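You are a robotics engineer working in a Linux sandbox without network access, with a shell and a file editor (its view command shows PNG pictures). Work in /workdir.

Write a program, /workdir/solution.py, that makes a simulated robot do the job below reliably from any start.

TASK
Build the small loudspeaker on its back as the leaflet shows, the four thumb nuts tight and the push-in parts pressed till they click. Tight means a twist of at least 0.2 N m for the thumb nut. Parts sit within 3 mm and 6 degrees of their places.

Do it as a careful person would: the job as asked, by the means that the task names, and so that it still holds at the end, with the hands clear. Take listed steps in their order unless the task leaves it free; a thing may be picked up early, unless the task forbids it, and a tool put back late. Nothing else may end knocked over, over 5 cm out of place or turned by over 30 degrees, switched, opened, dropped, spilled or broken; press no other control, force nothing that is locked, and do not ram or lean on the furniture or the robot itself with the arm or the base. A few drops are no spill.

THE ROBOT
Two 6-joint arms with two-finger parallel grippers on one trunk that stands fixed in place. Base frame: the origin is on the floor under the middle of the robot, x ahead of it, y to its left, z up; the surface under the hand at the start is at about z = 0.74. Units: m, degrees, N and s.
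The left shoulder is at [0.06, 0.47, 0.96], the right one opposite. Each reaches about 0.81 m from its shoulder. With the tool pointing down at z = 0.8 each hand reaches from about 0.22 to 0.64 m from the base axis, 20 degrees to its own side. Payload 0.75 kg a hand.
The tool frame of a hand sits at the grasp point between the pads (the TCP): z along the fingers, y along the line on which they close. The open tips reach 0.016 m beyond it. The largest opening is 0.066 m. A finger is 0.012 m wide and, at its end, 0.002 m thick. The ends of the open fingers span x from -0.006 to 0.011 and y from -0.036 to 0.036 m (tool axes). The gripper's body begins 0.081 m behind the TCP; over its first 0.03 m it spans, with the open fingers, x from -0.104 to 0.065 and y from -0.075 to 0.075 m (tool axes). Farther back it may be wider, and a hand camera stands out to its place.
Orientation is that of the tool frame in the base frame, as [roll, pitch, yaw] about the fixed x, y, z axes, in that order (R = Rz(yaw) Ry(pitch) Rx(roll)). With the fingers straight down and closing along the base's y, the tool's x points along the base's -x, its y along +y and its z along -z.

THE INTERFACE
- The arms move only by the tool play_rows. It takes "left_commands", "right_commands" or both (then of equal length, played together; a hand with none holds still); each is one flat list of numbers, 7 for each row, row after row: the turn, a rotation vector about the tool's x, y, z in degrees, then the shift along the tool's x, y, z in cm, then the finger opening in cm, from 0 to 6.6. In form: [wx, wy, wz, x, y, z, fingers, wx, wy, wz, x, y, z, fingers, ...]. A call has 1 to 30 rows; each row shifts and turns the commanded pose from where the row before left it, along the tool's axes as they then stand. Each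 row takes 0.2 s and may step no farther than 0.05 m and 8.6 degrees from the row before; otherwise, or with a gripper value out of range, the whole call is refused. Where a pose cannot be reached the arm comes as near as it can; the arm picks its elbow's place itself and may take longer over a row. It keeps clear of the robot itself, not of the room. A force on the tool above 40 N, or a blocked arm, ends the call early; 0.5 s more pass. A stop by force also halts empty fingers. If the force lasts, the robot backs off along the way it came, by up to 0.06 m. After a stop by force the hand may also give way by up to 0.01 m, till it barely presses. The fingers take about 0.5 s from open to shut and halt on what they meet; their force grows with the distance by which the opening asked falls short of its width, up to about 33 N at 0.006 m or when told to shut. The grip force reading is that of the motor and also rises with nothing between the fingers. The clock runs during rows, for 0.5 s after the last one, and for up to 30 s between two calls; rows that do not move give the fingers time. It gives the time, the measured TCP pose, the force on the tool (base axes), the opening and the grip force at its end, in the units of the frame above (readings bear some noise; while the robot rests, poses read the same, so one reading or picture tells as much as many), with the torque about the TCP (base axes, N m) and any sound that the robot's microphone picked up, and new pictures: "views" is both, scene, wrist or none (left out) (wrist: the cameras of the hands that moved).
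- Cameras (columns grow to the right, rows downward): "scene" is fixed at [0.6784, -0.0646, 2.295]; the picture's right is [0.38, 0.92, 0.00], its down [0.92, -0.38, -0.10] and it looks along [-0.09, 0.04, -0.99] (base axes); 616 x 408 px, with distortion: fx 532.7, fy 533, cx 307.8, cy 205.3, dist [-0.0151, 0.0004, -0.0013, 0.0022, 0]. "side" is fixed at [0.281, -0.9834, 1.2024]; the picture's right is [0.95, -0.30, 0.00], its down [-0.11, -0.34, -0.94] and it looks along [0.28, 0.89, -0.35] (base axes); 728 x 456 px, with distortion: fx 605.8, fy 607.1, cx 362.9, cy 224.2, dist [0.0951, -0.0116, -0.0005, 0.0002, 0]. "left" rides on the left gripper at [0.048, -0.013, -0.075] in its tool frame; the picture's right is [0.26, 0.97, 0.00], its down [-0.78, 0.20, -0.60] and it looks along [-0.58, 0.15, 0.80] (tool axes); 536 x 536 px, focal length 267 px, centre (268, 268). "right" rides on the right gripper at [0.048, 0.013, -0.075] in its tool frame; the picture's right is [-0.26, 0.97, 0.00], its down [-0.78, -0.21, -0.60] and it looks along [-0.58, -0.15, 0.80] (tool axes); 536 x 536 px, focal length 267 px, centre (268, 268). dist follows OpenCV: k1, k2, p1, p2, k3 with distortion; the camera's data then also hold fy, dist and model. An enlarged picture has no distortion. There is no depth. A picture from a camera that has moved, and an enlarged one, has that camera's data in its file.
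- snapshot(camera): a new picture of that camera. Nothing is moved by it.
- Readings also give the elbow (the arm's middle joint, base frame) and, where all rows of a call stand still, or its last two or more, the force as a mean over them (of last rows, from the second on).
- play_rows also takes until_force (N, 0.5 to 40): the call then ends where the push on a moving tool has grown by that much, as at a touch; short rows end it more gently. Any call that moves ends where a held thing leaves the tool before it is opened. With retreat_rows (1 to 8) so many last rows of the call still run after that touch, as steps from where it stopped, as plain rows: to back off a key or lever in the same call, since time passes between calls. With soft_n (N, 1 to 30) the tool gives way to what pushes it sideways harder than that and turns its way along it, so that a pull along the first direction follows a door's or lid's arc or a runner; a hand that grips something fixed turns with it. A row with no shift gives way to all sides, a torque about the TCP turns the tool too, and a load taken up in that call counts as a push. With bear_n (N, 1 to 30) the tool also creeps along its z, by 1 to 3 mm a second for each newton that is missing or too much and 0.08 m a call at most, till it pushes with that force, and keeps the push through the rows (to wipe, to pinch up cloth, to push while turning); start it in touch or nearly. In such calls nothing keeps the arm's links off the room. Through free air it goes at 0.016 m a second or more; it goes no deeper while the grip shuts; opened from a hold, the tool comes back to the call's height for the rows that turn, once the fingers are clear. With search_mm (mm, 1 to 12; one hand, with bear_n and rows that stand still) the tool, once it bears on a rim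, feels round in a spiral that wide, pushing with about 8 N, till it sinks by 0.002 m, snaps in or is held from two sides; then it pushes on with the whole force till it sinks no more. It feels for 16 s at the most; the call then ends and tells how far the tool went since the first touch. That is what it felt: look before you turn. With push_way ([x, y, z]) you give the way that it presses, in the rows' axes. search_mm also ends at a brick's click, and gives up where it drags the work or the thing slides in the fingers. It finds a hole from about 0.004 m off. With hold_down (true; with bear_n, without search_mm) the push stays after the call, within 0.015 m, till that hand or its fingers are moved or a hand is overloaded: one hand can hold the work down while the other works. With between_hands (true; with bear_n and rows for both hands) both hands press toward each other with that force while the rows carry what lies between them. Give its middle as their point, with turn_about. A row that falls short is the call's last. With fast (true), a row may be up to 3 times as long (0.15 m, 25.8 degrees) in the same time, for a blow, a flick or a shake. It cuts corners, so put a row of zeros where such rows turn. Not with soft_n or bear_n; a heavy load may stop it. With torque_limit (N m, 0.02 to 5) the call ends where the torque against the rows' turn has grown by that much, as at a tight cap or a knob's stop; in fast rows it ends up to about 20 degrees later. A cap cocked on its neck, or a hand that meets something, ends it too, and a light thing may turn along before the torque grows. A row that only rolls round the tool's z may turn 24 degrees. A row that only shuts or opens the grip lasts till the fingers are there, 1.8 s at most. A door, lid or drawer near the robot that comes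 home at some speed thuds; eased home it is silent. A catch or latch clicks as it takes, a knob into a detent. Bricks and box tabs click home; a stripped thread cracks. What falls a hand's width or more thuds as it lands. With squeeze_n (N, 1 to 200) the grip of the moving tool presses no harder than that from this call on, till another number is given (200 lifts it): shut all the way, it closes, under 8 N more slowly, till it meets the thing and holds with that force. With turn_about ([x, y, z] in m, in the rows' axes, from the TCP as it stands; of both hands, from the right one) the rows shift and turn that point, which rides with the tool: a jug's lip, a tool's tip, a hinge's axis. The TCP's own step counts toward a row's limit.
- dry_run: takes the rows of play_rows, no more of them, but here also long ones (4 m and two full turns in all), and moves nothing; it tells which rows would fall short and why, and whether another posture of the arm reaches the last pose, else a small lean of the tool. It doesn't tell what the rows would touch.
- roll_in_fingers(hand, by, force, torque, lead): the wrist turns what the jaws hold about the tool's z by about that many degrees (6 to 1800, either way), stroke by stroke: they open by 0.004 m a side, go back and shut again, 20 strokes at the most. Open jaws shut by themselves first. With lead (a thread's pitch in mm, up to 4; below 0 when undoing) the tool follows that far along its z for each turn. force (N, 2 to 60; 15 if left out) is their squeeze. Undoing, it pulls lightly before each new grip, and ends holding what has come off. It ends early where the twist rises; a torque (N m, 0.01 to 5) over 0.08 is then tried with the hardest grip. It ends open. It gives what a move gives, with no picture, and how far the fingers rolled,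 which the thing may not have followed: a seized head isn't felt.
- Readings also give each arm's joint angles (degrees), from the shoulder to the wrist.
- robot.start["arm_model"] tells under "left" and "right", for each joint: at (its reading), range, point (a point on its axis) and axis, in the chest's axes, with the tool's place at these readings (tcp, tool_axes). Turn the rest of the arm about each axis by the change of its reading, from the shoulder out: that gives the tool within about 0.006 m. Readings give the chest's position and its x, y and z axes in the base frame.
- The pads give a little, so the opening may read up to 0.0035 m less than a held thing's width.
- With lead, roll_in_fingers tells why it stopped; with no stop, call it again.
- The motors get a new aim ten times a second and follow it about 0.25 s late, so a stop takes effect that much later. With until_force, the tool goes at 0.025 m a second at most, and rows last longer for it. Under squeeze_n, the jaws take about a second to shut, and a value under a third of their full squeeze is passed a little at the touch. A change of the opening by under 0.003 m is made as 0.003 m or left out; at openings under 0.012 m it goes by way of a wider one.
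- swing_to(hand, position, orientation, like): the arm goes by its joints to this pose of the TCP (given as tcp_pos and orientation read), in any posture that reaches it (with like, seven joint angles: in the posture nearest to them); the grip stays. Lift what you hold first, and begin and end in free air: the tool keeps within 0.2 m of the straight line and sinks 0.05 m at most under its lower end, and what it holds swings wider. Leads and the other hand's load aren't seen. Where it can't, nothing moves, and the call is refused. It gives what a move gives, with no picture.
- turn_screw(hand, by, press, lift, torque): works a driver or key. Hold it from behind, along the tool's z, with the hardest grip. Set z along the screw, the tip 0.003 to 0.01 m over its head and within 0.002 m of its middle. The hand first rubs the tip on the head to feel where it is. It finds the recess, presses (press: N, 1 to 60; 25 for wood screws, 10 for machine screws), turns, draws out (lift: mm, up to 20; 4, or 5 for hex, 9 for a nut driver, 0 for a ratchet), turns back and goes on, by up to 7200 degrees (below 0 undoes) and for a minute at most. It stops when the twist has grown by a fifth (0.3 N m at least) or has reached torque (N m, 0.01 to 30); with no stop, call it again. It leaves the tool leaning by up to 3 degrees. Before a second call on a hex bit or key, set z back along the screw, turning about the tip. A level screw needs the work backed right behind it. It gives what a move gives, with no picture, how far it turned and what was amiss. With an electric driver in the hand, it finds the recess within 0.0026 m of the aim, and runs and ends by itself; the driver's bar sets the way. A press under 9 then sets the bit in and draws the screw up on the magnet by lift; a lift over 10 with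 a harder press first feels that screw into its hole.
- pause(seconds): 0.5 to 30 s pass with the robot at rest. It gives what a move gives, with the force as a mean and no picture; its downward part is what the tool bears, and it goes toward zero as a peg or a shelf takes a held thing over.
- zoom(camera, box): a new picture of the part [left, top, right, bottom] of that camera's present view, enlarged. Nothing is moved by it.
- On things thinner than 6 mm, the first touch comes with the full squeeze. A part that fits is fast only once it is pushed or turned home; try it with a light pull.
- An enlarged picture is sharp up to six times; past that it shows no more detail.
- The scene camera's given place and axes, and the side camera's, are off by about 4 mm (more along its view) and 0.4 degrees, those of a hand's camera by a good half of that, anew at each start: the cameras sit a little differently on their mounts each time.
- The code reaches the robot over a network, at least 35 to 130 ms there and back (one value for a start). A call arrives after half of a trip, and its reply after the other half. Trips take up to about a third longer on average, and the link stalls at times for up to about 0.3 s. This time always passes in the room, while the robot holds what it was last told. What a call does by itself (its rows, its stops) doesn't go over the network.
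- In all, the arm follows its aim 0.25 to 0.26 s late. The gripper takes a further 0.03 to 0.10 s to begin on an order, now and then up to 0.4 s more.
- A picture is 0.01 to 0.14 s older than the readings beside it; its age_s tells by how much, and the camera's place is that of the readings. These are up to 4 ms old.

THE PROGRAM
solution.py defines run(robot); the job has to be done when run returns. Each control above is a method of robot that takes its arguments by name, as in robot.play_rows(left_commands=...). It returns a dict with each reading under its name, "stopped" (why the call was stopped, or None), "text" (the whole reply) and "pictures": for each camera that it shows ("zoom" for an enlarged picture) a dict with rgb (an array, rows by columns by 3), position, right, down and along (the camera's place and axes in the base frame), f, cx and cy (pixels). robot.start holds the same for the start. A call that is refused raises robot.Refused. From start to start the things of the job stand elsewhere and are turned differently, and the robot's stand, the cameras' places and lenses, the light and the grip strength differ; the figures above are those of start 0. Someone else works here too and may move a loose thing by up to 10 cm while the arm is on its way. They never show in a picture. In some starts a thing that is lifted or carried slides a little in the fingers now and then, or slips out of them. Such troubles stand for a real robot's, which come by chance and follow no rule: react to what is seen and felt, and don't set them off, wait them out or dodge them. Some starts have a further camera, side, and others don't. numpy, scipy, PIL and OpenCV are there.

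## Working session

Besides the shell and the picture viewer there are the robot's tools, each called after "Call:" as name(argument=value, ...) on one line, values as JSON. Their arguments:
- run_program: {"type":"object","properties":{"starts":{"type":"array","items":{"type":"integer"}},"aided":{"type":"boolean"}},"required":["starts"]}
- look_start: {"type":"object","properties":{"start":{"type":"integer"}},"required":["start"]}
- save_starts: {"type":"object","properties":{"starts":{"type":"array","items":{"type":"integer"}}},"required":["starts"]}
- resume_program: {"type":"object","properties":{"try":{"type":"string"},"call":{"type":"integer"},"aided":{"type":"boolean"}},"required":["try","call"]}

Start 0 reads:
time_s: 0.0
left_tcp_pos: [0.369, 0.1979, 1.0345]
left_orientation: [179.5, -0.6, 179.9]
left_ft_force: [-0.2, 0.5, -0.5]
left_ft_torque: [0.0, 0.0, -0.02]
left_finger_gap: 0.066
left_grip_force: 0.1
left_joint angles: [41.4, 10.8, 0.0, 81.0, 0.0, 89.0, 41.2]
left_elbow: [0.1459, 0.394, 1.244]
right_tcp_pos: [0.3781, -0.1789, 1.0008]
right_orientation: [-179.4, -0.4, -179.9]
right_ft_force: [-0.8, -0.7, -0.5]
right_ft_torque: [0.03, -0.04, 0.0]
right_finger_gap: 0.066
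right_grip_force: 0.0
right_joint angles: [42.5, 15.1, 0.0, 81.3, -0.1, 84.4, 42.4]
right_elbow: [0.16, -0.3778, 1.234]
chest position: [0.0001, -0.0, 0.96]
chest axes: [[1.0, 0.0, 0.0], [0.0, 1.0, 0.0], [0.0, 0.0, 1.0]]
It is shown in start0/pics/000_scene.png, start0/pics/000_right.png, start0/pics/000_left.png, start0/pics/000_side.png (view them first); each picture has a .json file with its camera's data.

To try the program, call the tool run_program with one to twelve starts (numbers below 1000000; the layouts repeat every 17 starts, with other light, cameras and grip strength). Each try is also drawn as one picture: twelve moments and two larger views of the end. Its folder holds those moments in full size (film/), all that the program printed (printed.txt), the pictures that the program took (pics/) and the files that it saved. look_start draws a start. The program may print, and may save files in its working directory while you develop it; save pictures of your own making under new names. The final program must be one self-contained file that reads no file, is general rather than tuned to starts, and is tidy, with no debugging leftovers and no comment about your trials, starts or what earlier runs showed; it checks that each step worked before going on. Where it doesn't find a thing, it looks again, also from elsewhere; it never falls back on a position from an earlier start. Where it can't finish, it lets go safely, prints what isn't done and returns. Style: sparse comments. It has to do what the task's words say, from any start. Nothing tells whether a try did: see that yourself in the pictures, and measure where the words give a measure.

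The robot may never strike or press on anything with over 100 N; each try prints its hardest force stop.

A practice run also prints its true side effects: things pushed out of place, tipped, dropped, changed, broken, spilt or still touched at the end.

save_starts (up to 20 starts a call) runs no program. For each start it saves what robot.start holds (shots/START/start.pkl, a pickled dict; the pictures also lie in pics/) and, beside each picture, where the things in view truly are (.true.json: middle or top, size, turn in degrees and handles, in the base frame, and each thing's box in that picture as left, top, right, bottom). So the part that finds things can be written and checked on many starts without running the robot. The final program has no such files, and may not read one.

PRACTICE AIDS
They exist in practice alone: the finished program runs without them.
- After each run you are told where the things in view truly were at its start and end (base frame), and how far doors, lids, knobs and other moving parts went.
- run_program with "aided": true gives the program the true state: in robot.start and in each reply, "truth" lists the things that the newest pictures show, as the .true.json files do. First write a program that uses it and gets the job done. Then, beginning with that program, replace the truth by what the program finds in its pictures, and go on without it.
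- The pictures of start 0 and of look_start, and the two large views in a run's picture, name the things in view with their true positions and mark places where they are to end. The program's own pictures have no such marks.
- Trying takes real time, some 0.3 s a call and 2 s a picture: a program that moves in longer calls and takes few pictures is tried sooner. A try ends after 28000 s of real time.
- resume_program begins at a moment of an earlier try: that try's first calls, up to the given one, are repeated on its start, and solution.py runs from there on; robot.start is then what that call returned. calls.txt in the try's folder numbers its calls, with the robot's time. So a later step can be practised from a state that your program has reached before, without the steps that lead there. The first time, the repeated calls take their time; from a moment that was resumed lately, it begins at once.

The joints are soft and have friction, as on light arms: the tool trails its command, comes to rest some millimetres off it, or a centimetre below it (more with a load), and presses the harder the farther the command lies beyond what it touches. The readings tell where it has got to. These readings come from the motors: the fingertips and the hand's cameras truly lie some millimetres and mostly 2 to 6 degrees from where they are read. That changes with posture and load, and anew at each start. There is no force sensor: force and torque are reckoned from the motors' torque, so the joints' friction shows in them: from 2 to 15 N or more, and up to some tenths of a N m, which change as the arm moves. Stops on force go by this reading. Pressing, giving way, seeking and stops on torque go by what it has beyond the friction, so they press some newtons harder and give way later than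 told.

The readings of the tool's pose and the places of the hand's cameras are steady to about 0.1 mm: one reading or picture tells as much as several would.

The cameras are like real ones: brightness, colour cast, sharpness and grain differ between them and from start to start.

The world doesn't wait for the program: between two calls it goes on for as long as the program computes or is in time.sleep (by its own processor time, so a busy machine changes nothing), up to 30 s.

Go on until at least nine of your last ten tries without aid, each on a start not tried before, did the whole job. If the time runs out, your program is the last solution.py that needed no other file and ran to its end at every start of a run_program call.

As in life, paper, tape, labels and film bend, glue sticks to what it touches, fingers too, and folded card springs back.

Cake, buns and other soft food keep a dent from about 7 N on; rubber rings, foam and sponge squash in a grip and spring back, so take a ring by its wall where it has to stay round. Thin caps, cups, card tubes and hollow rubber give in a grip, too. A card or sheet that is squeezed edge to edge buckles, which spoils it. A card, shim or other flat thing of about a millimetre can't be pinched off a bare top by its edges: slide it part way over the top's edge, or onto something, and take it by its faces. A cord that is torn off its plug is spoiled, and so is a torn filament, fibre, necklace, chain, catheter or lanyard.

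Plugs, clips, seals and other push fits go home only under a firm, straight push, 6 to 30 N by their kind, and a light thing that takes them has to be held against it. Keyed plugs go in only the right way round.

```bash
cd /workdir; ls -laR . | head -60; cat start0/pics/*.json; nproc; free -g; python3 -V
```

```text
.:
total 16
drwxr-xr-x  4 agent agent 4096 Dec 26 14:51 .
drwxr-xr-x 22 root  root  4096 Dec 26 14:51 ..
drwxr-xr-x  2 agent agent 4096 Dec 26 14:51 pics
drwxr-xr-x  3 agent agent 4096 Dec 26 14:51 start0

./pics:
total 8
drwxr-xr-x 2 agent agent 4096 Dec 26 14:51 .
drwxr-xr-x 4 agent agent 4096 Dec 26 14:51 ..

./start0:
total 12
drwxr-xr-x 3 agent agent 4096 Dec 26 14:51 .
drwxr-xr-x 4 agent agent 4096 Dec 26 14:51 ..
drwxr-xr-x 2 agent agent 4096 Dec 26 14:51 pics

./start0/pics:
total 1580
drwxr-xr-x 2 agent agent   4096 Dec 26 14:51 .
drwxr-xr-x 3 agent agent   4096 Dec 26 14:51 ..
-rw-r--r-- 1 agent agent    198 Jan  1  1970 000_left.json
-rw-r--r-- 1 agent agent 452124 Jan  1  1970 000_left.png
-rw-r--r-- 1 agent agent    200 Jan  1  1970 000_right.json
-rw-r--r-- 1 agent agent 359047 Jan  1  1970 000_right.png
-rw-r--r-- 1 agent agent    274 Jan  1  1970 000_scene.json
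-rw-r--r-- 1 agent agent 383233 Jan  1  1970 000_scene.png
-rw-r--r-- 1 agent agent    276 Jan  1  1970 000_side.json
-rw-r--r-- 1 agent agent 389939 Jan  1  1970 000_side.png
{"position": [0.3213, 0.1851, 1.1102], "right": [-0.2536, 0.9672, 0.0117], "down": [0.7829, 0.1981, 0.5897], "along": [0.5681, 0.1587, -0.8075], "f": 267.4, "cx": 268.0, "cy": 268.0, "age_s": 0.038}{"position": [0.3311, -0.1668, 1.0762], "right": [0.2554, 0.9668, -0.0137], "down": [0.7812, -0.1981, 0.592], "along": [0.5696, -0.1619, -0.8058], "f": 267.4, "cx": 268.0, "cy": 268.0, "age_s": 0.031}{"position": [0.6784, -0.0646, 2.295], "right": [0.3806, 0.9248, 0.0], "down": [0.92, -0.3786, -0.1017], "along": [-0.0941, 0.0387, -0.9948], "f": 532.7, "cx": 307.8, "cy": 205.3, "fy": 533.0, "dist": [-0.0151, 0.0004, -0.0013, 0.0022, 0], "model": "radial", "age_s": 0.025}{"position": [0.281, -0.9834, 1.2024], "right": [0.9535, -0.3015, 0.0], "down": [-0.1068, -0.3378, -0.9351], "along": [0.2819, 0.8916, -0.3543], "f": 605.8, "cx": 362.9, "cy": 224.2, "fy": 607.1, "dist": [0.0951, -0.0116, -0.0005, 0.0002, 0], "model": "radial", "age_s": 0.04}2
               total        used        free      shared  buff/cache   available
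Mem:               3           0           3           0           0           3
Swap:              0           0           0
Python 3.13.15
```

View /workdir/start0/pics/000_scene.png

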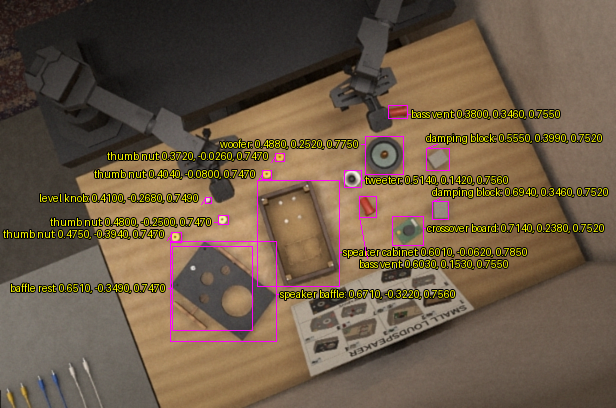

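View /workdir/start0/pics/000_right.png

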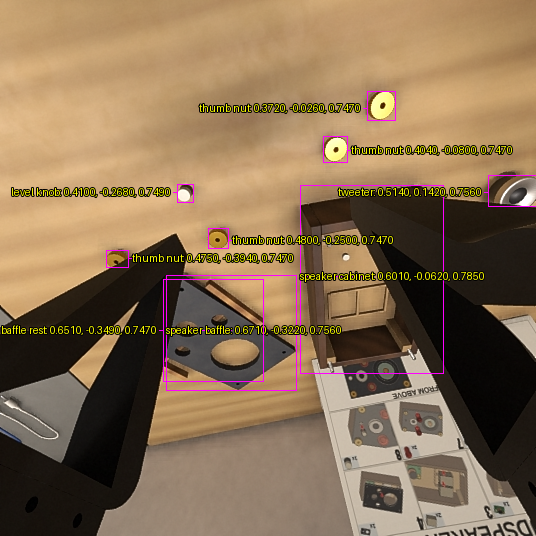

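View /workdir/start0/pics/000_left.png

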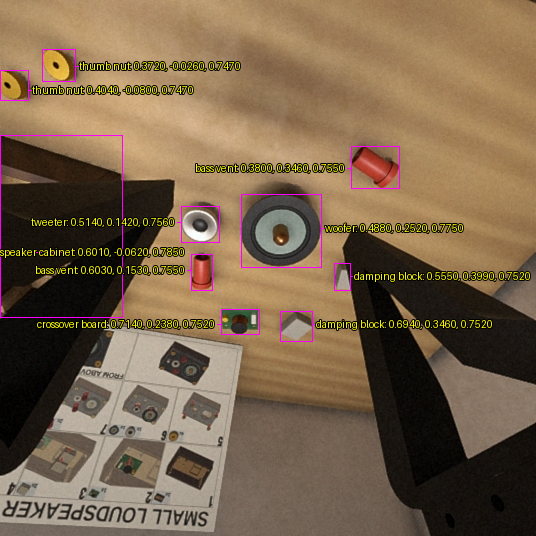

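View /workdir/start0/pics/000_side.png

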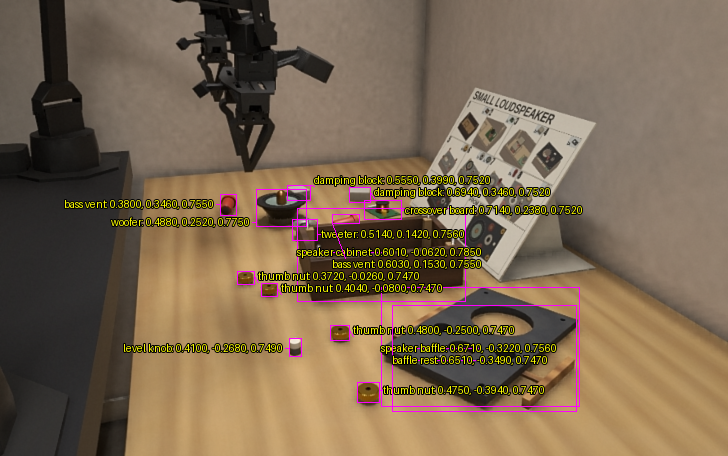

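Call:
save_starts(starts=[0,1,2,3,4,5,6,7,8,9,10,11,12,13,14,15,16])

```text
shots/0: start.pkl, pics/000_scene.true.json, pics/000_right.true.json, pics/000_left.true.json, pics/000_side.true.json
shots/1: start.pkl, pics/000_scene.true.json, pics/000_right.true.json, pics/000_left.true.json, pics/000_side.true.json
shots/2: start.pkl, pics/000_scene.true.json, pics/000_right.true.json, pics/000_left.true.json, pics/000_side.true.json
shots/3: start.pkl, pics/000_scene.true.json, pics/000_right.true.json, pics/000_left.true.json, pics/000_side.true.json
shots/4: start.pkl, pics/000_scene.true.json, pics/000_right.true.json, pics/000_left.true.json, pics/000_side.true.json
shots/5: start.pkl, pics/000_scene.true.json, pics/000_right.true.json, pics/000_left.true.json, pics/000_side.true.json
shots/6: start.pkl, pics/000_scene.true.json, pics/000_right.true.json, pics/000_left.true.json, pics/000_side.true.json
shots/7: start.pkl, pics/000_scene.true.json, pics/000_right.true.json, pics/000_left.true.json, pics/000_side.true.json
shots/8: start.pkl, pics/000_scene.true.json, pics/000_right.true.json, pics/000_left.true.json, pics/000_side.true.json
shots/9: start.pkl, pics/000_scene.true.json, pics/000_right.true.json, pics/000_left.true.json, pics/000_side.true.json
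shots/10: start.pkl, pics/000_scene.true.json, pics/000_right.true.json, pics/000_left.true.json, pics/000_side.true.json
shots/11: start.pkl, pics/000_scene.true.json, pics/000_right.true.json, pics/000_left.true.json, pics/000_side.true.json
shots/12: start.pkl, pics/000_scene.true.json, pics/000_right.true.json, pics/000_left.true.json, pics/000_side.true.json
shots/13: start.pkl, pics/000_scene.true.json, pics/000_right.true.json, pics/000_left.true.json, pics/000_side.true.json
shots/14: start.pkl, pics/000_scene.true.json, pics/000_right.true.json, pics/000_left.true.json, pics/000_side.true.json
shots/15: start.pkl, pics/000_scene.true.json, pics/000_right.true.json, pics/000_left.true.json, pics/000_side.true.json
shots/16: start.pkl, pics/000_scene.true.json, pics/000_right.true.json, pics/000_left.true.json, pics/000_side.true.json
```

```bash
cd /workdir; cat > solution.py <<'EOF'
import pickle
def run(robot):
    print({k:v for k,v in robot.start.items() if k not in('pictures',)})
    print([m for m in dir(robot) if not m.startswith('_')])
    r = robot.zoom(camera='left', box=[0,320,250,536])
    print(r['text'], r.keys(), {k:v for k,v in r['pictures']['zoom'].items() if k!='rgb'})
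    r = robot.zoom(camera='scene', box=[280,240,490,390])
    r = robot.zoom(camera='scene', box=[240,170,360,300])
    r = robot.zoom(camera='scene', box=[160,230,290,350])
    r = robot.zoom(camera='scene', box=[335,100,460,250])
    r = robot.zoom(camera='side', box=[420,80,610,290])
EOF
```

```text
(no output)
```

Call:
run_program(starts=[0], aided=true)

```text
start 0: the program ran to its end; ended at 0 s after 6 calls; force stops 0; side effects: none; picture: runs/002_start0/film.png
truly, at the start (base frame, m): speaker cabinet middle [0.601, -0.062, 0.785], turned 175.0 degrees; damping block middle [0.555, 0.399, 0.752], turned 102.0 degrees; damping block middle [0.694, 0.346, 0.752], turned -21.0 degrees; speaker baffle middle [0.671, -0.322, 0.756], turned -149.0 degrees; crossover board middle [0.714, 0.238, 0.752], turned 103.0 degrees; thumb nut middle [0.48, -0.25, 0.747], turned -178.0 degrees; thumb nut middle [0.404, -0.08, 0.747], turned 170.0 degrees; thumb nut middle [0.475, -0.394, 0.747], turned -180.0 degrees; thumb nut middle [0.372, -0.026, 0.747], turned -150.0 degrees; woofer middle [0.488, 0.252, 0.775], turned -1.0 degrees; tweeter middle [0.514, 0.142, 0.756], turned 87.0 degrees; bass vent middle [0.603, 0.153, 0.755], turned -173.0 degrees; bass vent middle [0.38, 0.346, 0.755], turned -105.0 degrees; level knob middle [0.41, -0.268, 0.749], turned 12.0 degrees; baffle rest middle [0.651, -0.349, 0.747], turned -61.0 degrees
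truly, at the end (base frame, m): speaker cabinet middle [0.601, -0.062, 0.785], turned 175.0 degrees; damping block middle [0.555, 0.399, 0.752], turned 102.0 degrees; damping block middle [0.694, 0.346, 0.752], turned -21.0 degrees; speaker baffle middle [0.671, -0.322, 0.756], turned -149.0 degrees; crossover board middle [0.714, 0.238, 0.752], turned 103.0 degrees; thumb nut middle [0.48, -0.25, 0.747], turned -178.0 degrees; thumb nut middle [0.404, -0.08, 0.747], turned 170.0 degrees; thumb nut middle [0.475, -0.394, 0.747], turned -180.0 degrees; thumb nut middle [0.372, -0.026, 0.747], turned -150.0 degrees; woofer middle [0.488, 0.252, 0.775], turned -1.0 degrees; tweeter middle [0.514, 0.142, 0.756], turned 87.0 degrees; bass vent middle [0.603, 0.153, 0.755], turned -173.0 degrees; bass vent middle [0.38, 0.346, 0.755], turned -105.0 degrees; level knob middle [0.41, -0.268, 0.749], turned 12.0 degrees; baffle rest middle [0.651, -0.349, 0.747], turned -61.0 degrees
5, 0.05, 0.032], 'yaw': 87.0, 'tilt': 0, 'foot_top_z': [0.74, 0.772]}, {'name': 'bass vent', 'centre': [0.603, 0.153, 0.755], 'size': [0.034, 0.034, 0.051], 'yaw': -173.0, 'tilt': 85, 'foot_top_z': [0.736, 0.775]}, {'name': 'bass vent', 'centre': [0.38, 0.346, 0.755], 'size': [0.034, 0.034, 0.051], 'yaw': -105.0, 'tilt': 85, 'foot_top_z': [0.736, 0.775]}, {'name': 'level knob', 'centre': [0.41, -0.268, 0.749], 'size': [0.017, 0.017, 0.019], 'yaw': 12.0, 'tilt': 0, 'foot_top_z': [0.74, 0.759]}, {'name': 'baffle rest', 'centre': [0.651, -0.349, 0.747], 'size': [0.213, 0.12, 0.014], 'yaw': -61.0, 'tilt': 0, 'foot_top_z': [0.74, 0.754]}], 'arm_model': {'left': {'at': [41.4, 10.75, 0.0, 81.05, -0.02, 89.01, 41.25], 'range': [[-175.0, 175.0], [-104.0, 70.0], [0.0, 0.0], [2.0, 178.0], [-175.0, 175.0], [-105.0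, 126.0], [-175.0, 175.0]], 'point': [[0.06, 0.47, -0.0481], [0.06, 0.47, 0.0], [0.06, 0.47, 0.0], [0.1459, 0.3943, 0.2836], [0.2958, 0.2621, 0.2773], [0.3708, 0.196, 0.2742], [0.3697, 0.197, 0.1695]], 'axis': [[0.0, 0.0, -1.0], [0.6613, 0.7501, 0.0], [0.0, 0.0, 0.0], [0.6613, 0.7501, 0.0], [-0.7497, 0.661, 0.0314], [0.6613, 0.7501, 0.0003], [0.0104, -0.0096, 0.9999]], 'slides': [False, False, False, False, False, False, False], 'tcp': [0.3688, 0.1979, 0.0745], 'tool_axes': [[-1.0, 0.0019, 0.0097], [0.002, 1.0, 0.0096], [-0.0096, 0.0096, -0.9999]]}, 'right': {'at': [42.5, 15.12, 0.0, 81.3, -0.15, 84.37, 42.41], 'range': [[-175.0, 175.0], [-104.0, 70.0], [0.0, 0.0], [2.0, 178.0], [-175.0, 175.0], [-105.0, 126.0], [-175.0, 175.0]], 'point': [[0.06, -0.47, -0.048], [0.06, -0.47, 0.0], [0.06, -0.47, 0.0], [0.1601, -0.3783, 0.2741], [0.3066, -0.244, 0.2517], [0.3799, -0.1769, 0.2405], [0.379, -0.1781, 0.1358]], 'axis': [[0.0, 0.0, 1.0], [-0.6756, 0.7373, 0.0], [0.0, 0.0, 0.0], [-0.6756, 0.7373, 0.0], [0.7326, 0.6714, -0.1119], [-0.6758, 0.7371, -0.0025], [-0.0085, -0.0112, -0.9999]], 'slides': [False, False, False, False, False, False, False], 'tcp': [0.3782, -0.1791, 0.0408], 'tool_axes': [[-1.0, -0.001, 0.0077], [-0.001, 0.9999, -0.0112], [-0.0077, -0.0112, -0.9999]]}}}
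['Refused', 'start']
2.14 times; it has an f, cx and cy of its own dict_keys(['stopped', 'text', '2.14 times; it has an f, cx and cy of its own', 'truth', 'pictures']) {'position': array([0.3213, 0.1851, 1.1102]), 'right': array([-0.2536,  0.9672,  0.0117]), 'down': array([0.7829, 0.1981, 0.5897]), 'along': array([ 0.5681,  0.1587, -0.8075]), 'f': 573.3, 'cx': 574.6, 'cy': -38.6, 'age_s': 0.018}
```

```bash
cd /workdir; ls -R runs shots/0; cat shots/0/pics/000_scene.true.json; echo; head -c 2500 runs/002_start0/printed.txt; cat runs/002_start0/calls.txt
```

```text
runs:
002_start0

runs/002_start0:
calls.txt
film
film.png
pics
printed.txt
solution.py

runs/002_start0/film:
00_0s.png
01_0s.png
02_0s.png
03_0s.png
04_0s.png
05_0s.png
06_0s.png
07_0s.png
08_0s.png
09_0s.png
10_0s.png
11_0s.png

runs/002_start0/pics:
000_left.json
000_left.png
000_right.json
000_right.png
000_scene.json
000_scene.png
000_side.json
000_side.png
001_zoom.json
001_zoom.png
002_zoom.json
002_zoom.png
003_zoom.json
003_zoom.png
004_zoom.json
004_zoom.png
005_zoom.json
005_zoom.png
006_zoom.json
006_zoom.png

shots/0:
pics
start.pkl

shots/0/pics:
000_left.json
000_left.png
000_left.true.json
000_right.json
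000_right.png
000_right.true.json
000_scene.json
000_scene.png
000_scene.true.json
000_side.json
000_side.png
000_side.true.json
{"time_s": 0.0, "things": [{"name": "speaker cabinet", "centre": [0.601, -0.062, 0.785], "size": [0.26, 0.16, 0.091], "yaw": 175.0, "tilt": 0, "foot_top_z": [0.74, 0.831], "box": [257, 180, 339, 286]}, {"name": "damping block", "centre": [0.555, 0.399, 0.752], "size": [0.05, 0.041, 0.024], "yaw": 102.0, "tilt": 0, "foot_top_z": [0.74, 0.764], "box": [426, 148, 449, 170]}, {"name": "damping block", "centre": [0.694, 0.346, 0.752], "size": [0.05, 0.041, 0.024], "yaw": -21.0, "tilt": 0, "foot_top_z": [0.74, 0.764], "box": [432, 201, 448, 219]}, {"name": "speaker baffle", "centre": [0.671, -0.322, 0.756], "size": [0.26, 0.16, 0.024], "yaw": -149.0, "tilt": 2, "foot_top_z": [0.74, 0.772], "box": [170, 241, 276, 341]}, {"name": "crossover board", "centre": [0.714, 0.238, 0.752], "size": [0.072, 0.055, 0.025], "yaw": 103.0, "tilt": 0, "foot_top_z": [0.74, 0.765], "box": [392, 216, 423, 245]}, {"name": "thumb nut", "centre": [0.48, -0.25, 0.747], "size": [0.027, 0.027, 0.014], "yaw": -178.0, "tilt": 0, "foot_top_z": [0.74, 0.754], "box": [218, 215, 228, 224]}, {"name": "thumb nut", "centre": [0.404, -0.08, 0.747], "size": [0.027, 0.027, 0.014], "yaw": 170.0, "tilt": 0, "foot_top_z": [0.74, 0.754], "box": [262, 170, 271, 179]}, {"name": "thumb nut", "centre": [0.475, -0.394, 0.747], "size": [0.027, 0.027, 0.014], "yaw": -180.0, "tilt": 0, "foot_top_z": [0.74, 0.754], "box": [171, 232, 181, 242]}, {"name": "thumb nut", "centre": [0.372, -0.026, 0.747], "size": [0.027, 0.027, 0.014], "yaw": -150.0, "tilt": 0, "foot_top_z": [0.74, 0.754], "box": [275, 153, 284, 161]}, {"name": "woofer", "centre": [0.488, 0.252, 0.775], "size": [0.108, 0.108, 0.071], "yaw":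 -1.0, "tilt": 0, "foot_top_z": [0.74, 0.811], "box": [365, 136, 403, 174]}, {"name": "tweeter", "centre": [0.514, 0.142, 0.756], "size": [0.05, 0.05, 0.032], "yaw": 87.0, "tilt": 0, "foot_top_z": [0.74, 0.772], "box": [344, 170, 361, 187]}, {"name": "bass vent", "centre": [0.603, 0.153, 0.755], "size": [0.034, 0.034, 0.051], "yaw": -173.0, "tilt": 85, "foot_top_z": [0.736, 0.775], "box": [359, 196, 376, 217]}, {"name": "bass vent", "centre": [0.38, 0.346, 0.755], "size": [0.034, 0.034, 0.051], "yaw": -105.0, "tilt": 85, "foot_top_z": [0.736, 0.775], "box": [388, 105, 407, 118]}, {"name": "level knob", "centre": [0.41, -0.268, 0.749], "size": [0.017, 0.017, 0.019], "yaw": 12.0, "tilt": 0, "foot_top_z": [0.74, 0.759], "box": [205, 197, 211, 203]}, {"name": "baffle rest", "centre": [0.651, -0.349, 0.747], "size": [0.213, 0.12, 0.014], "yaw": -61.0, "tilt": 0, "foot_top_z": [0.74, 0.754], "box": [172, 246, 252, 330]}]}
{'stopped': None, 'text': 'time_s: 0.0\nleft_tcp_pos: [0.369, 0.1979, 1.0345]\nleft_orientation: [179.5, -0.6, 179.9]\nleft_ft_force: [-0.2, 0.5, -0.5]\nleft_ft_torque: [0.0, 0.0, -0.02]\nleft_finger_gap: 0.066\nleft_grip_force: 0.1\nleft_joint angles: [41.4, 10.8, 0.0, 81.0, 0.0, 89.0, 41.2]\nleft_elbow: [0.1459, 0.394, 1.244]\nright_tcp_pos: [0.3781, -0.1789, 1.0008]\nright_orientation: [-179.4, -0.4, -179.9]\nright_ft_force: [-0.8, -0.7, -0.5]\nright_ft_torque: [0.03, -0.04, 0.0]\nright_finger_gap: 0.066\nright_grip_force: 0.0\nright_joint angles: [42.5, 15.1, 0.0, 81.3, -0.1, 84.4, 42.4]\nright_elbow: [0.16, -0.3778, 1.234]\nchest position: [0.0001, -0.0, 0.96]\nchest axes: [[1.0, 0.0, 0.0], [0.0, 1.0, 0.0], [0.0, 0.0, 1.0]]', 'time_s': 0.0, 'left_tcp_pos': [0.369, 0.1979, 1.0345], 'left_orientation': [179.5, -0.6, 179.9], 'left_ft_force': [-0.2, 0.5, -0.5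], 'left_ft_torque': [0.0, 0.0, -0.02], 'left_finger_gap': 0.066, 'left_grip_force': 0.1, 'left_joint angles': [41.4, 10.8, 0.0, 81.0, 0.0, 89.0, 41.2], 'left_elbow': [0.1459, 0.394, 1.244], 'right_tcp_pos': [0.3781, -0.1789, 1.0008], 'right_orientation': [-179.4, -0.4, -179.9], 'right_ft_force': [-0.8, -0.7, -0.5], 'right_ft_torque': [0.03, -0.04, 0.0], 'right_finger_gap': 0.066, 'right_grip_force': 0.0, 'right_joint angles': [42.5, 15.1, 0.0, 81.3, -0.1, 84.4, 42.4], 'right_elbow': [0.16, -0.3778, 1.234], 'chest position': [0.0001, -0.0, 0.96], 'chest axes': [[1.0, 0.0, 0.0], [0.0, 1.0, 0.0], [0.0, 0.0, 1.0]], 'truth': [{'name': 'speaker cabinet', 'centre': [0.601, -0.062, 0.785], 'size': [0.26, 0.16, 0.091], 'yaw': 175.0, 'tilt': 0, 'foot_top_z': [0.74, 0.831]}, {'name': 'damping block', 'centre': [0.555, 0.399, 0.752], 'size': [0.05, 0.041, 0.024], 'yaw': 102.0, 'tilt': 0, 'foot_top_z': [0.74, 0.764]}, {'name': 'damping block', 'centre': [0.694, 0.346, 0.752], 'size': [0.05, 0.041, 0.024], 'yaw': -21.0, 'tilt': 0, 'foot_top_z': [0.74, 0.764]}, {'name': 'speaker baffle', 'centre': [0.671, -0.322, 0.756], 'size': [0.26, 0.16, 0.024], 'yaw': -149.0, 'tilt': 2, 'foot_top_z': [0.74, 0.772]}, {'name': 'crossover board', 'centre': [0.714, 0.238, 0.752], 'size': [0.072, 0.055, 0.025], 'yaw': 103.0, 'tilt': 0, 'foot_top_z': [0.74, 0.765]}, {'name': 'thumb nut', 'centre': [0.48, -0.25, 0.747], 'size': [0.027, 0.027, 0.014], 'yaw': -178.0, 'tilt': 0, 'foot_top_z': [0.74, 0.754]}, {'name': 'thumb nut', 'centre': [0.404, -0.08, 0.747], 'size': [0.027, 0.027, 0.014], 'yaw': 170.0, 'tilt': 0, 'foot_top_z': [0.741 0.1 s zoom
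2 0.2 s zoom
3 0.2 s zoom
4 0.3 s zoom
5 0.4 s zoom
6 0.4 s zoom
```

```bash
cd /workdir; cat > mont.py <<'EOF'
import sys, cv2, numpy as np
# usage: mont.py out cols height files...
out=sys.argv[1]; cols=int(sys.argv[2]); h=int(sys.argv[3]); fs=sys.argv[4:]
ims=[]
for f in fs:
    im=cv2.imread(f); s=h/im.shape[0]
    im=cv2.resize(im,None,fx=s,fy=s,interpolation=cv2.INTER_AREA if s<1 else cv2.INTER_CUBIC)
    cv2.putText(im,'/'.join(f.split('/')[-3:]).replace('/pics','')[-34:],(3,12),0,0.4,(0,255,255),1)
    ims.append(im)
w=max(i.shape[1] for i in ims)
rows=(len(ims)+cols-1)//cols
M=np.zeros((rows*h,cols*w,3),np.uint8)
for k,i in enumerate(ims):
    r,c=divmod(k,cols); M[r*h:r*h+i.shape[0],c*w:c*w+i.shape[1]]=i[:h]
cv2.imwrite(out,M)
EOF
python3 mont.py /tmp/m.png 3 450 runs/002_start0/pics/00[1-6]_zoom.png; python3 mont.py /tmp/m2.png 3 408 shots/{1,2,3,4,5,6,7,8,9}/pics/000_scene.png
```

```text
(no output)
```

View /tmp/m.png

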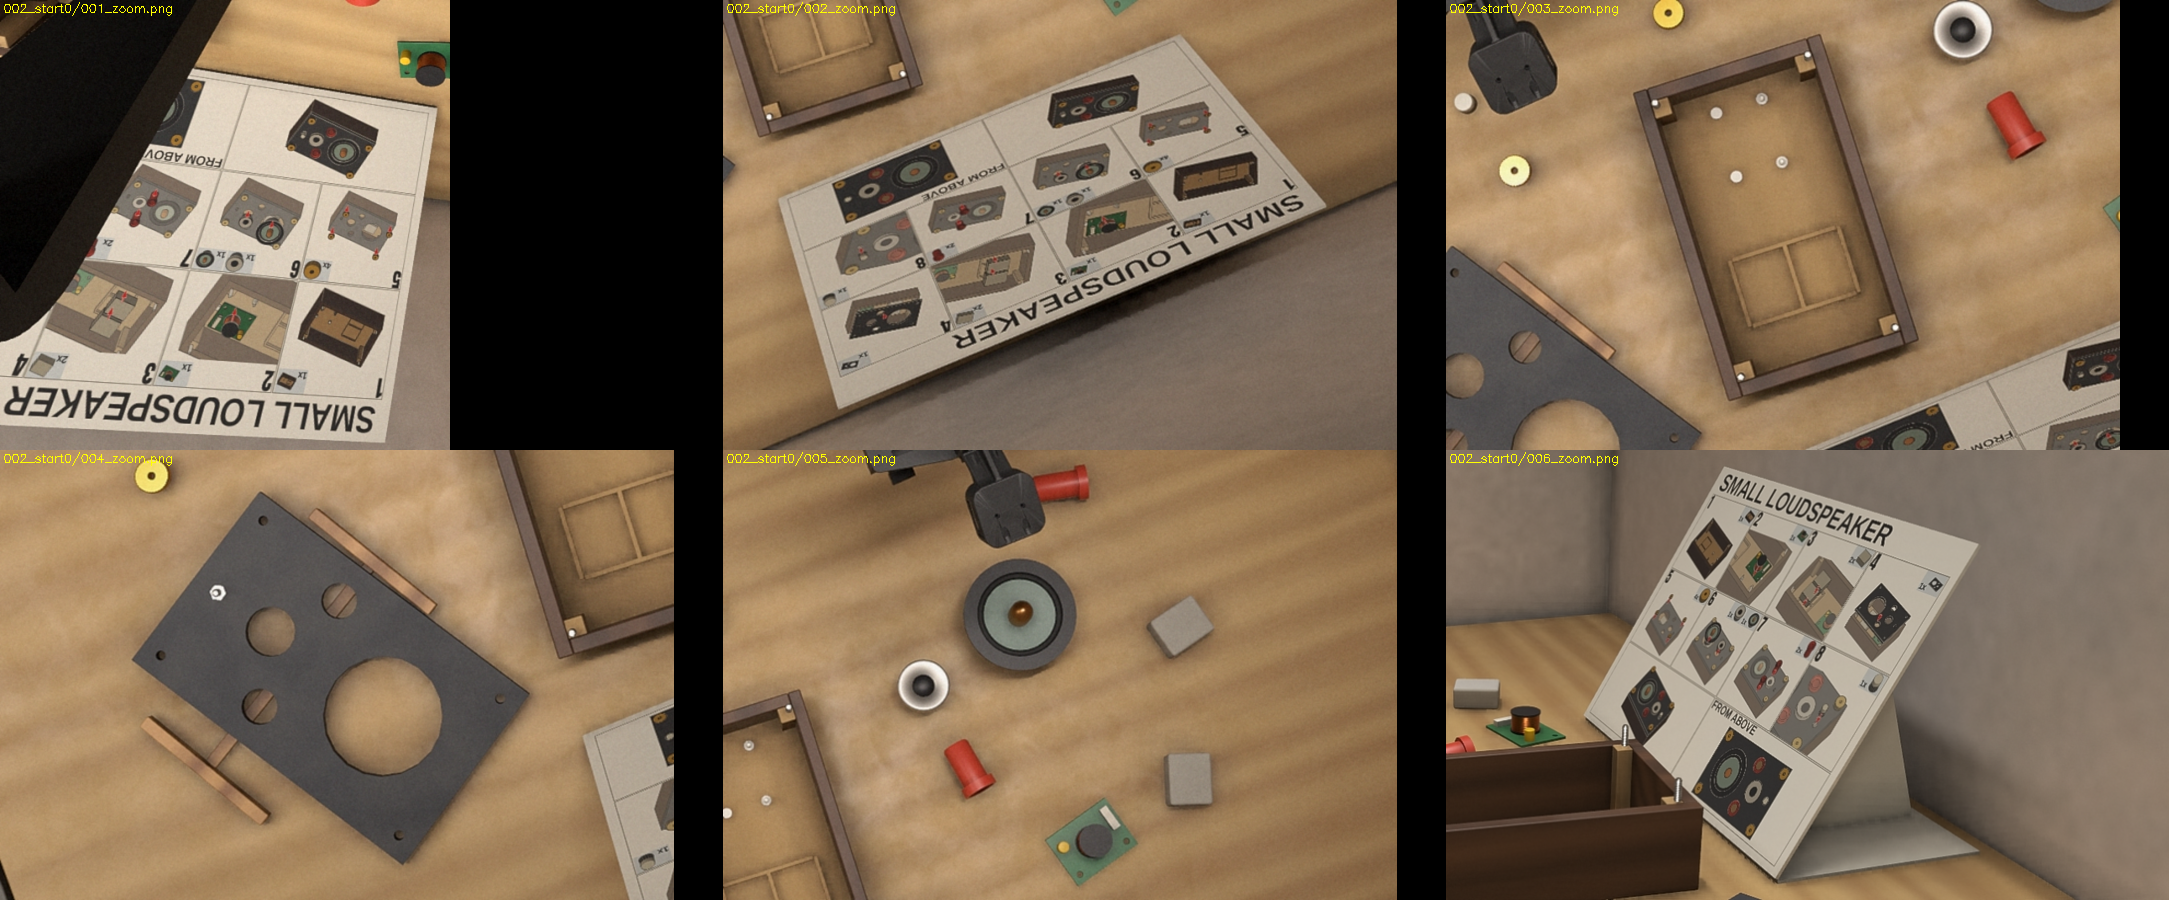

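View /tmp/m2.png

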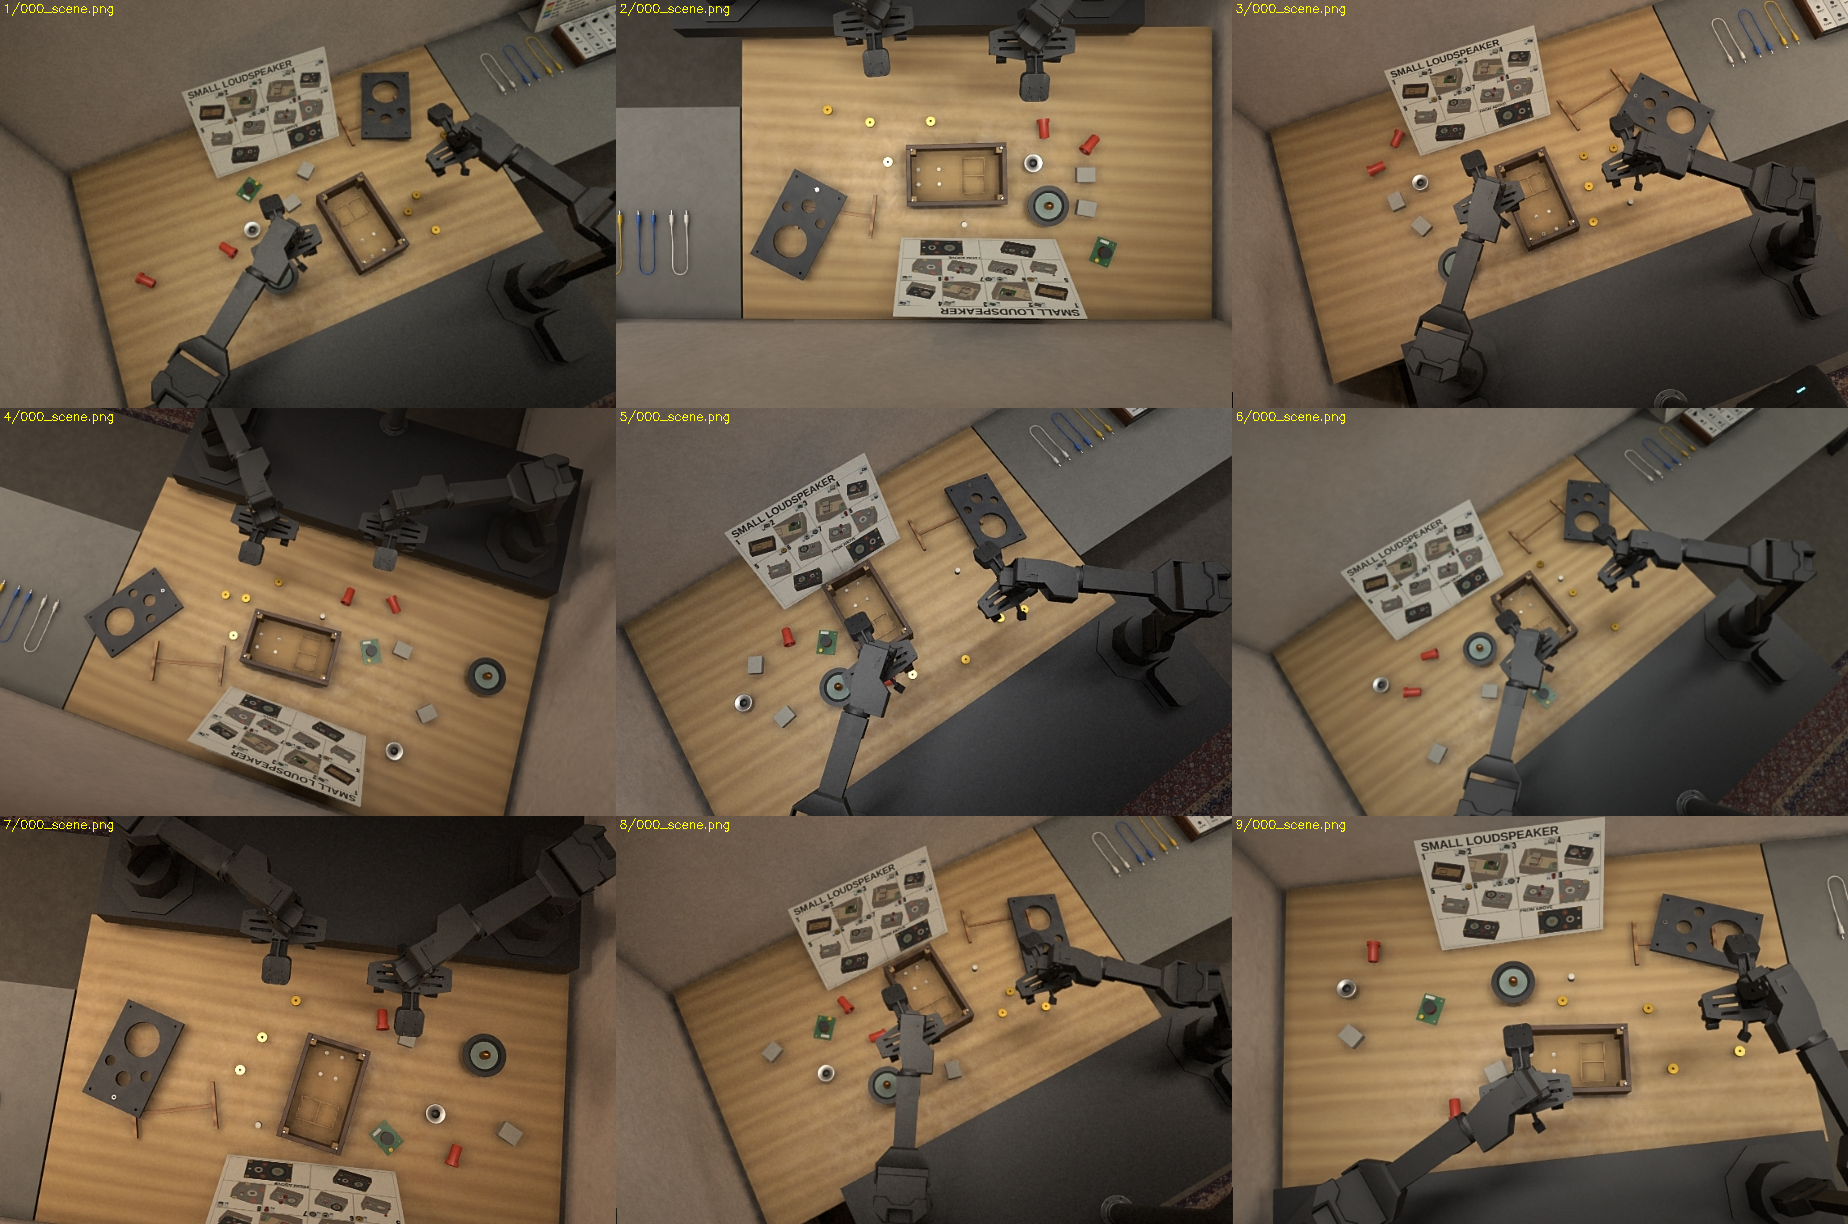

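```bash
cd /workdir; python3 - <<'EOF'
import json,pickle
ab={'speaker cabinet':'CAB','damping block':'blk','speaker baffle':'BAF','crossover board':'pcb','thumb nut':'nut','woofer':'woof','tweeter':'tw','bass vent':'vent','level knob':'knob','baffle rest':'rest'}
for s in range(17):
    T={}
    for c in ['scene','left','right','side']:
        for t in json.load(open(f'shots/{s}/pics/000_{c}.true.json'))['things']:
            T[(t['name'],tuple(t['centre']))]=t
    L=sorted(T.values(),key=lambda t:list(ab).index(t['name']))
    o=f'{s}: '
    for t in L:
        c=t['centre']; n=ab[t['name']]
        o+=f"{n}({c[0]*100:.0f},{c[1]*100:.0f}"
        if n in('CAB','BAF','pcb','vent','rest'): o+=f" y{t['yaw']:.0f}"
        if n=='BAF' or (t['tilt'] and n!='vent'): o+=f" t{t['tilt']} z{c[2]}"
        if n=='CAB': o+=f" z{t['foot_top_z'][0]}"
        o+=') '
    print(o)
    st=pickle.load(open(f'shots/{s}/start.pkl','rb'))
    #print('    ',st['pictures']['scene']['rgb'].shape, st['pictures']['scene']['position'], round(st['pictures']['scene']['f']), st['pictures']['left']['rgb'].shape, st['pictures']['left']['f'],st['left_tcp_pos'],st['chest position'],st['arm_model']['left']['point'][1])
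EOF
```

```text
0: CAB(60,-6 y175 z0.74) blk(56,40) blk(69,35) BAF(67,-32 y-149 t2 z0.756) pcb(71,24 y103) nut(48,-25) nut(40,-8) nut(48,-39) nut(37,-3) woof(49,25) tw(51,14) vent(60,15 y-173) vent(38,35 y-105) knob(41,-27) rest(65,-35 y-61) 
1: CAB(42,-15 y-174 z0.74) blk(65,-7) blk(56,1) BAF(76,-41 y154 t6 z0.763) pcb(66,11 y125) nut(59,-54) nut(44,-36) nut(40,-31) nut(31,-36) woof(36,13) tw(53,15) vent(50,49 y-136) vent(50,24 y34) knob(40,2) rest(73,-36 y-91) 
2: CAB(55,13 y-89 z0.74) blk(64,48) blk(55,48) BAF(69,-29 y152 t5 z0.765) pcb(76,53 y159) nut(40,6) nut(41,-10) nut(52,-5) nut(37,-22) woof(64,37) tw(52,34) vent(47,49 y139) vent(43,37 y5) knob(68,15) 
3: CAB(44,13 y-177 z0.74) blk(49,47) blk(58,52) BAF(57,-34 y41 t3 z0.759) pcb(48,32 y-50) nut(53,-6) nut(33,-1) nut(43,-4) nut(52,-15) woof(34,40) tw(61,43) vent(70,55 y-81) vent(77,46 y138) knob(34,-13) 
4: CAB(56,-8 y-87 z0.74) blk(46,24) blk(62,35) BAF(61,-58 y146 t0 z0.752) pcb(49,15 y-154) nut(46,-26) nut(38,-19) nut(58,-26) nut(47,-33) woof(47,48) tw(75,29) vent(36,3 y175) vent(34,17 y40) knob(44,-2) 
5: CAB(56,9 y-3 z0.74) blk(61,44) blk(44,44) BAF(64,-40 y-7 t8 z0.763) pcb(56,24 y-38) nut(34,8) nut(31,-31) nut(29,-7) nut(33,-23) woof(42,27) tw(53,52) vent(63,32 y-13) vent(36,15 y73) knob(53,-21) 
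6: CAB(50,-1 y-2 z0.74) blk(40,24) blk(34,47) BAF(71,-43 y-43 t4 z0.762) pcb(29,11 y8) nut(49,-18) nut(31,-21) nut(64,-16) nut(64,-36 t1 z0.747) woof(52,19) tw(62,50) vent(61,33 y65) vent(54,43 y-125) knob(56,-18) 
7: CAB(55,2 y169 z0.74) blk(60,49) blk(38,22) BAF(52,-47 y-17 t0 z0.766) pcb(64,19 y-132) nut(52,-20) nut(32,-8) nut(43,-16) nut(53,-48) woof(41,40) tw(57,30) vent(66,36 y165) vent(35,15 y-174) knob(65,-14) 
8: CAB(56,14 y2 z0.74) blk(33,18) blk(62,63) BAF(59,-27 y163 t8 z0.765) pcb(62,46 y143) nut(37,-16) nut(46,-9) nut(41,-3) woof(37,37) tw(49,51) vent(66,37 y11) vent(52,33 y80) knob(58,-3) 
9: CAB(40,-8 y85 z0.74) blk(39,11) blk(52,46) BAF(69,-46 y69 t3 z0.765) pcb(57,26 y-22) nut(56,-7) nut(51,-28) nut(36,-32) nut(38,-49) woof(61,4) tw(64,46) vent(73,39 y175) vent(31,21 y2) knob(61,-10) rest(68,-38 y-94) 
10: CAB(52,3 y95 z0.74) blk(72,37) blk(62,48) BAF(58,-38 y121 t5 z0.764) pcb(46,32 y-128) nut(38,7) nut(48,-17) nut(38,-30) woof(34,27) tw(77,45) vent(59,29 y-112) vent(48,41 y-2) knob(32,-1) rest(64,-26 y-88) 
11: CAB(43,5 y-51 z0.74) blk(47,47) blk(72,39) BAF(73,-35 y111 t8 z0.763) pcb(65,14 y93) nut(52,-30) nut(42,-22) nut(45,-15) nut(64,-9) woof(54,31) tw(69,46) vent(32,30 y-55) vent(38,39 y-140) knob(53,-18) rest(65,-27 y-86) 
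12: CAB(43,-1 y-132 z0.74) blk(58,47) blk(30,30) BAF(60,-46 y32 t5 z0.765) pcb(61,35 y-170) nut(32,-20) nut(57,-21) nut(65,-16) nut(53,-46) woof(61,22) tw(47,32) vent(64,5 y-58) vent(42,40 y-129) knob(64,-6) rest(66,-34 y-90) 
13: CAB(38,6 y-94 z0.74) blk(61,48) blk(46,28) BAF(67,-36 y-105 t6 z0.766) pcb(62,-3 y146) nut(47,-26) nut(52,-6) nut(55,-12) nut(33,-28) woof(64,24) tw(28,48) vent(53,37 y-132) vent(44,44 y77) knob(53,11) 
14: CAB(52,-7 y-88 z0.74) blk(52,30) blk(62,29) BAF(55,-36 y11 t4 z0.76) pcb(48,19 y-19) nut(54,-26) nut(33,-9) nut(67,-14) nut(34,-30) woof(34,27) tw(61,17) vent(72,35 y-120) vent(37,39 y-73) knob(41,-7) 
15: CAB(52,-9 y-11 z0.74) blk(35,25) blk(65,23) BAF(76,-40 y28 t4 z0.761) pcb(48,33 y-71) nut(51,-37) nut(45,-35) nut(40,-28) nut(49,-42) woof(36,12) tw(54,8) vent(61,46 y-113) vent(73,44 y106) knob(56,-36) 
16: CAB(56,0 y-1 z0.74) blk(72,32) blk(63,26) BAF(64,-43 y-141 t5 z0.764) pcb(64,16 y168) nut(39,-12) nut(38,7) nut(42,-42) nut(38,-21) woof(48,18) tw(35,18) vent(52,39 y-2) vent(38,41 y-28) knob(44,-36) rest(59,-35 y-97) 
```

```bash
cd /workdir; python3 - <<'EOF'
import json,pickle,numpy as np
for s in range(17):
    st=pickle.load(open(f'shots/{s}/start.pkl','rb'))
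    P=st['pictures']
    print(s,P['scene']['rgb'].shape[:2], P['scene']['position'].round(2), round(P['scene']['f']), P['left']['rgb'].shape[:2], P['left']['f'],P['right']['f'],np.round(st['left_tcp_pos'],2),st['chest position'],st['arm_model']['left']['point'][1], 'side' in P and P['side']['position'].round(1))
print(P['scene'].keys(),P['left'].keys())
EOF
```

```text
0 (408, 616) [ 0.68 -0.06  2.3 ] 533 (536, 536) 267.4 267.4 [0.37 0.2  1.03] [0.0001, -0.0, 0.96] [0.06, 0.47, 0.0] [ 0.3 -1.   1.2]
1 (408, 616) [0.11 0.13 1.97] 424 (536, 536) 267.4 267.4 [0.34 0.09 1.01] [0.0001, 0.0, 0.9601] [0.06, 0.47, 0.0] [ 0.2 -1.   1.2]
2 (408, 616) [0.63 0.06 1.99] 458 (536, 536) 267.4 267.4 [0.34 0.25 1.08] [-0.0002, -0.0002, 0.9602] [0.06, 0.47, 0.0] [-0.5 -1.3  1.6]
3 (408, 616) [0.04 0.26 2.28] 538 (536, 536) 267.4 267.4 [0.36 0.26 1.09] [-0.0, -0.0002, 0.9601] [0.06, 0.47, 0.0] [ 0.2 -0.9  1.4]
4 (408, 616) [0.74 0.02 2.06] 442 (536, 536) 267.4 267.4 [0.28 0.08 1.05] [-0.0001, -0.0001, 0.9599] [0.06, 0.47, 0.0] [ 0.1 -1.2  1.2]
5 (408, 616) [0.17 0.15 1.99] 434 (536, 536) 267.4 267.4 [0.32 0.14 1.06] [0.0003, 0.0, 0.96] [0.06, 0.47, 0.0] [ 0.2 -0.9  1.4]
6 (408, 616) [0.17 0.24 2.  ] 398 (536, 536) 267.4 267.4 [0.34 0.11 1.01] [0.0001, 0.0, 0.9601] [0.06, 0.47, 0.0] [ 0.5 -1.1  1.4]
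7 (408, 616) [ 0.56 -0.03  2.  ] 489 (536, 536) 267.4 267.4 [0.33 0.14 1.05] [-0.0, 0.0001, 0.9601] [0.06, 0.47, 0.0] [-0.  -1.   1.2]
8 (408, 616) [0.08 0.42 2.28] 538 (536, 536) 267.4 267.4 [0.37 0.3  1.09] [-0.0, 0.0001, 0.9601] [0.06, 0.47, 0.0] [-0.  -0.8  1.3]
9 (408, 616) [0.2  0.01 2.  ] 522 (536, 536) 267.4 267.4 [0.29 0.03 1.06] [0.0, -0.0, 0.9599] [0.06, 0.47, 0.0] [ 0.1 -1.   1.4]
10 (408, 616) [0.5  0.08 1.98] 366 (536, 536) 267.4 267.4 [0.33 0.14 0.99] [0.0001, 0.0001, 0.96] [0.06, 0.47, 0.0] [ 0.  -0.9  1.2]
11 (408, 616) [ 0.49 -0.12  2.  ] 395 (536, 536) 267.4 267.4 [0.3  0.19 1.1 ] [-0.0001, -0.0001, 0.9602] [0.06, 0.47, 0.0] [ 0.2 -1.   1.1]
12 (408, 616) [ 0.34 -0.03  2.  ] 530 (536, 536) 267.4 267.4 [0.38 0.18 1.  ] [-0.0001, -0.0001, 0.9599] [0.06, 0.47, 0.0] [-0.  -0.9  1.3]
13 (408, 616) [-0.02 -0.09  2.27] 538 (536, 536) 267.4 267.4 [0.26 0.12 1.1 ] [0.0001, -0.0, 0.9601] [0.06, 0.47, 0.0] [ 0.1 -0.9  1.3]
14 (408, 616) [0.27 0.35 1.84] 380 (536, 536) 267.4 267.4 [0.39 0.15 0.97] [0.0001, -0.0001, 0.96] [0.06, 0.47, 0.0] [ 0.6 -0.9  1.3]
15 (408, 616) [ 0.44 -0.87  1.66] 520 (536, 536) 267.4 267.4 [0.35 0.08 0.97] [-0.0, 0.0, 0.96] [0.06, 0.47, 0.0] [-0.3 -1.6  1.7]
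16 (408, 616) [0.58 0.18 1.96] 402 (536, 536) 267.4 267.4 [0.32 0.14 1.02] [0.0001, 0.0001, 0.96] [0.06, 0.47, 0.0] [ 0.1 -1.   1.2]
dict_keys(['position', 'right', 'down', 'along', 'f', 'cx', 'cy', 'fy', 'dist', 'model', 'age_s', 'rgb']) dict_keys(['position', 'right', 'down', 'along', 'f', 'cx', 'cy', 'age_s', 'rgb'])
```

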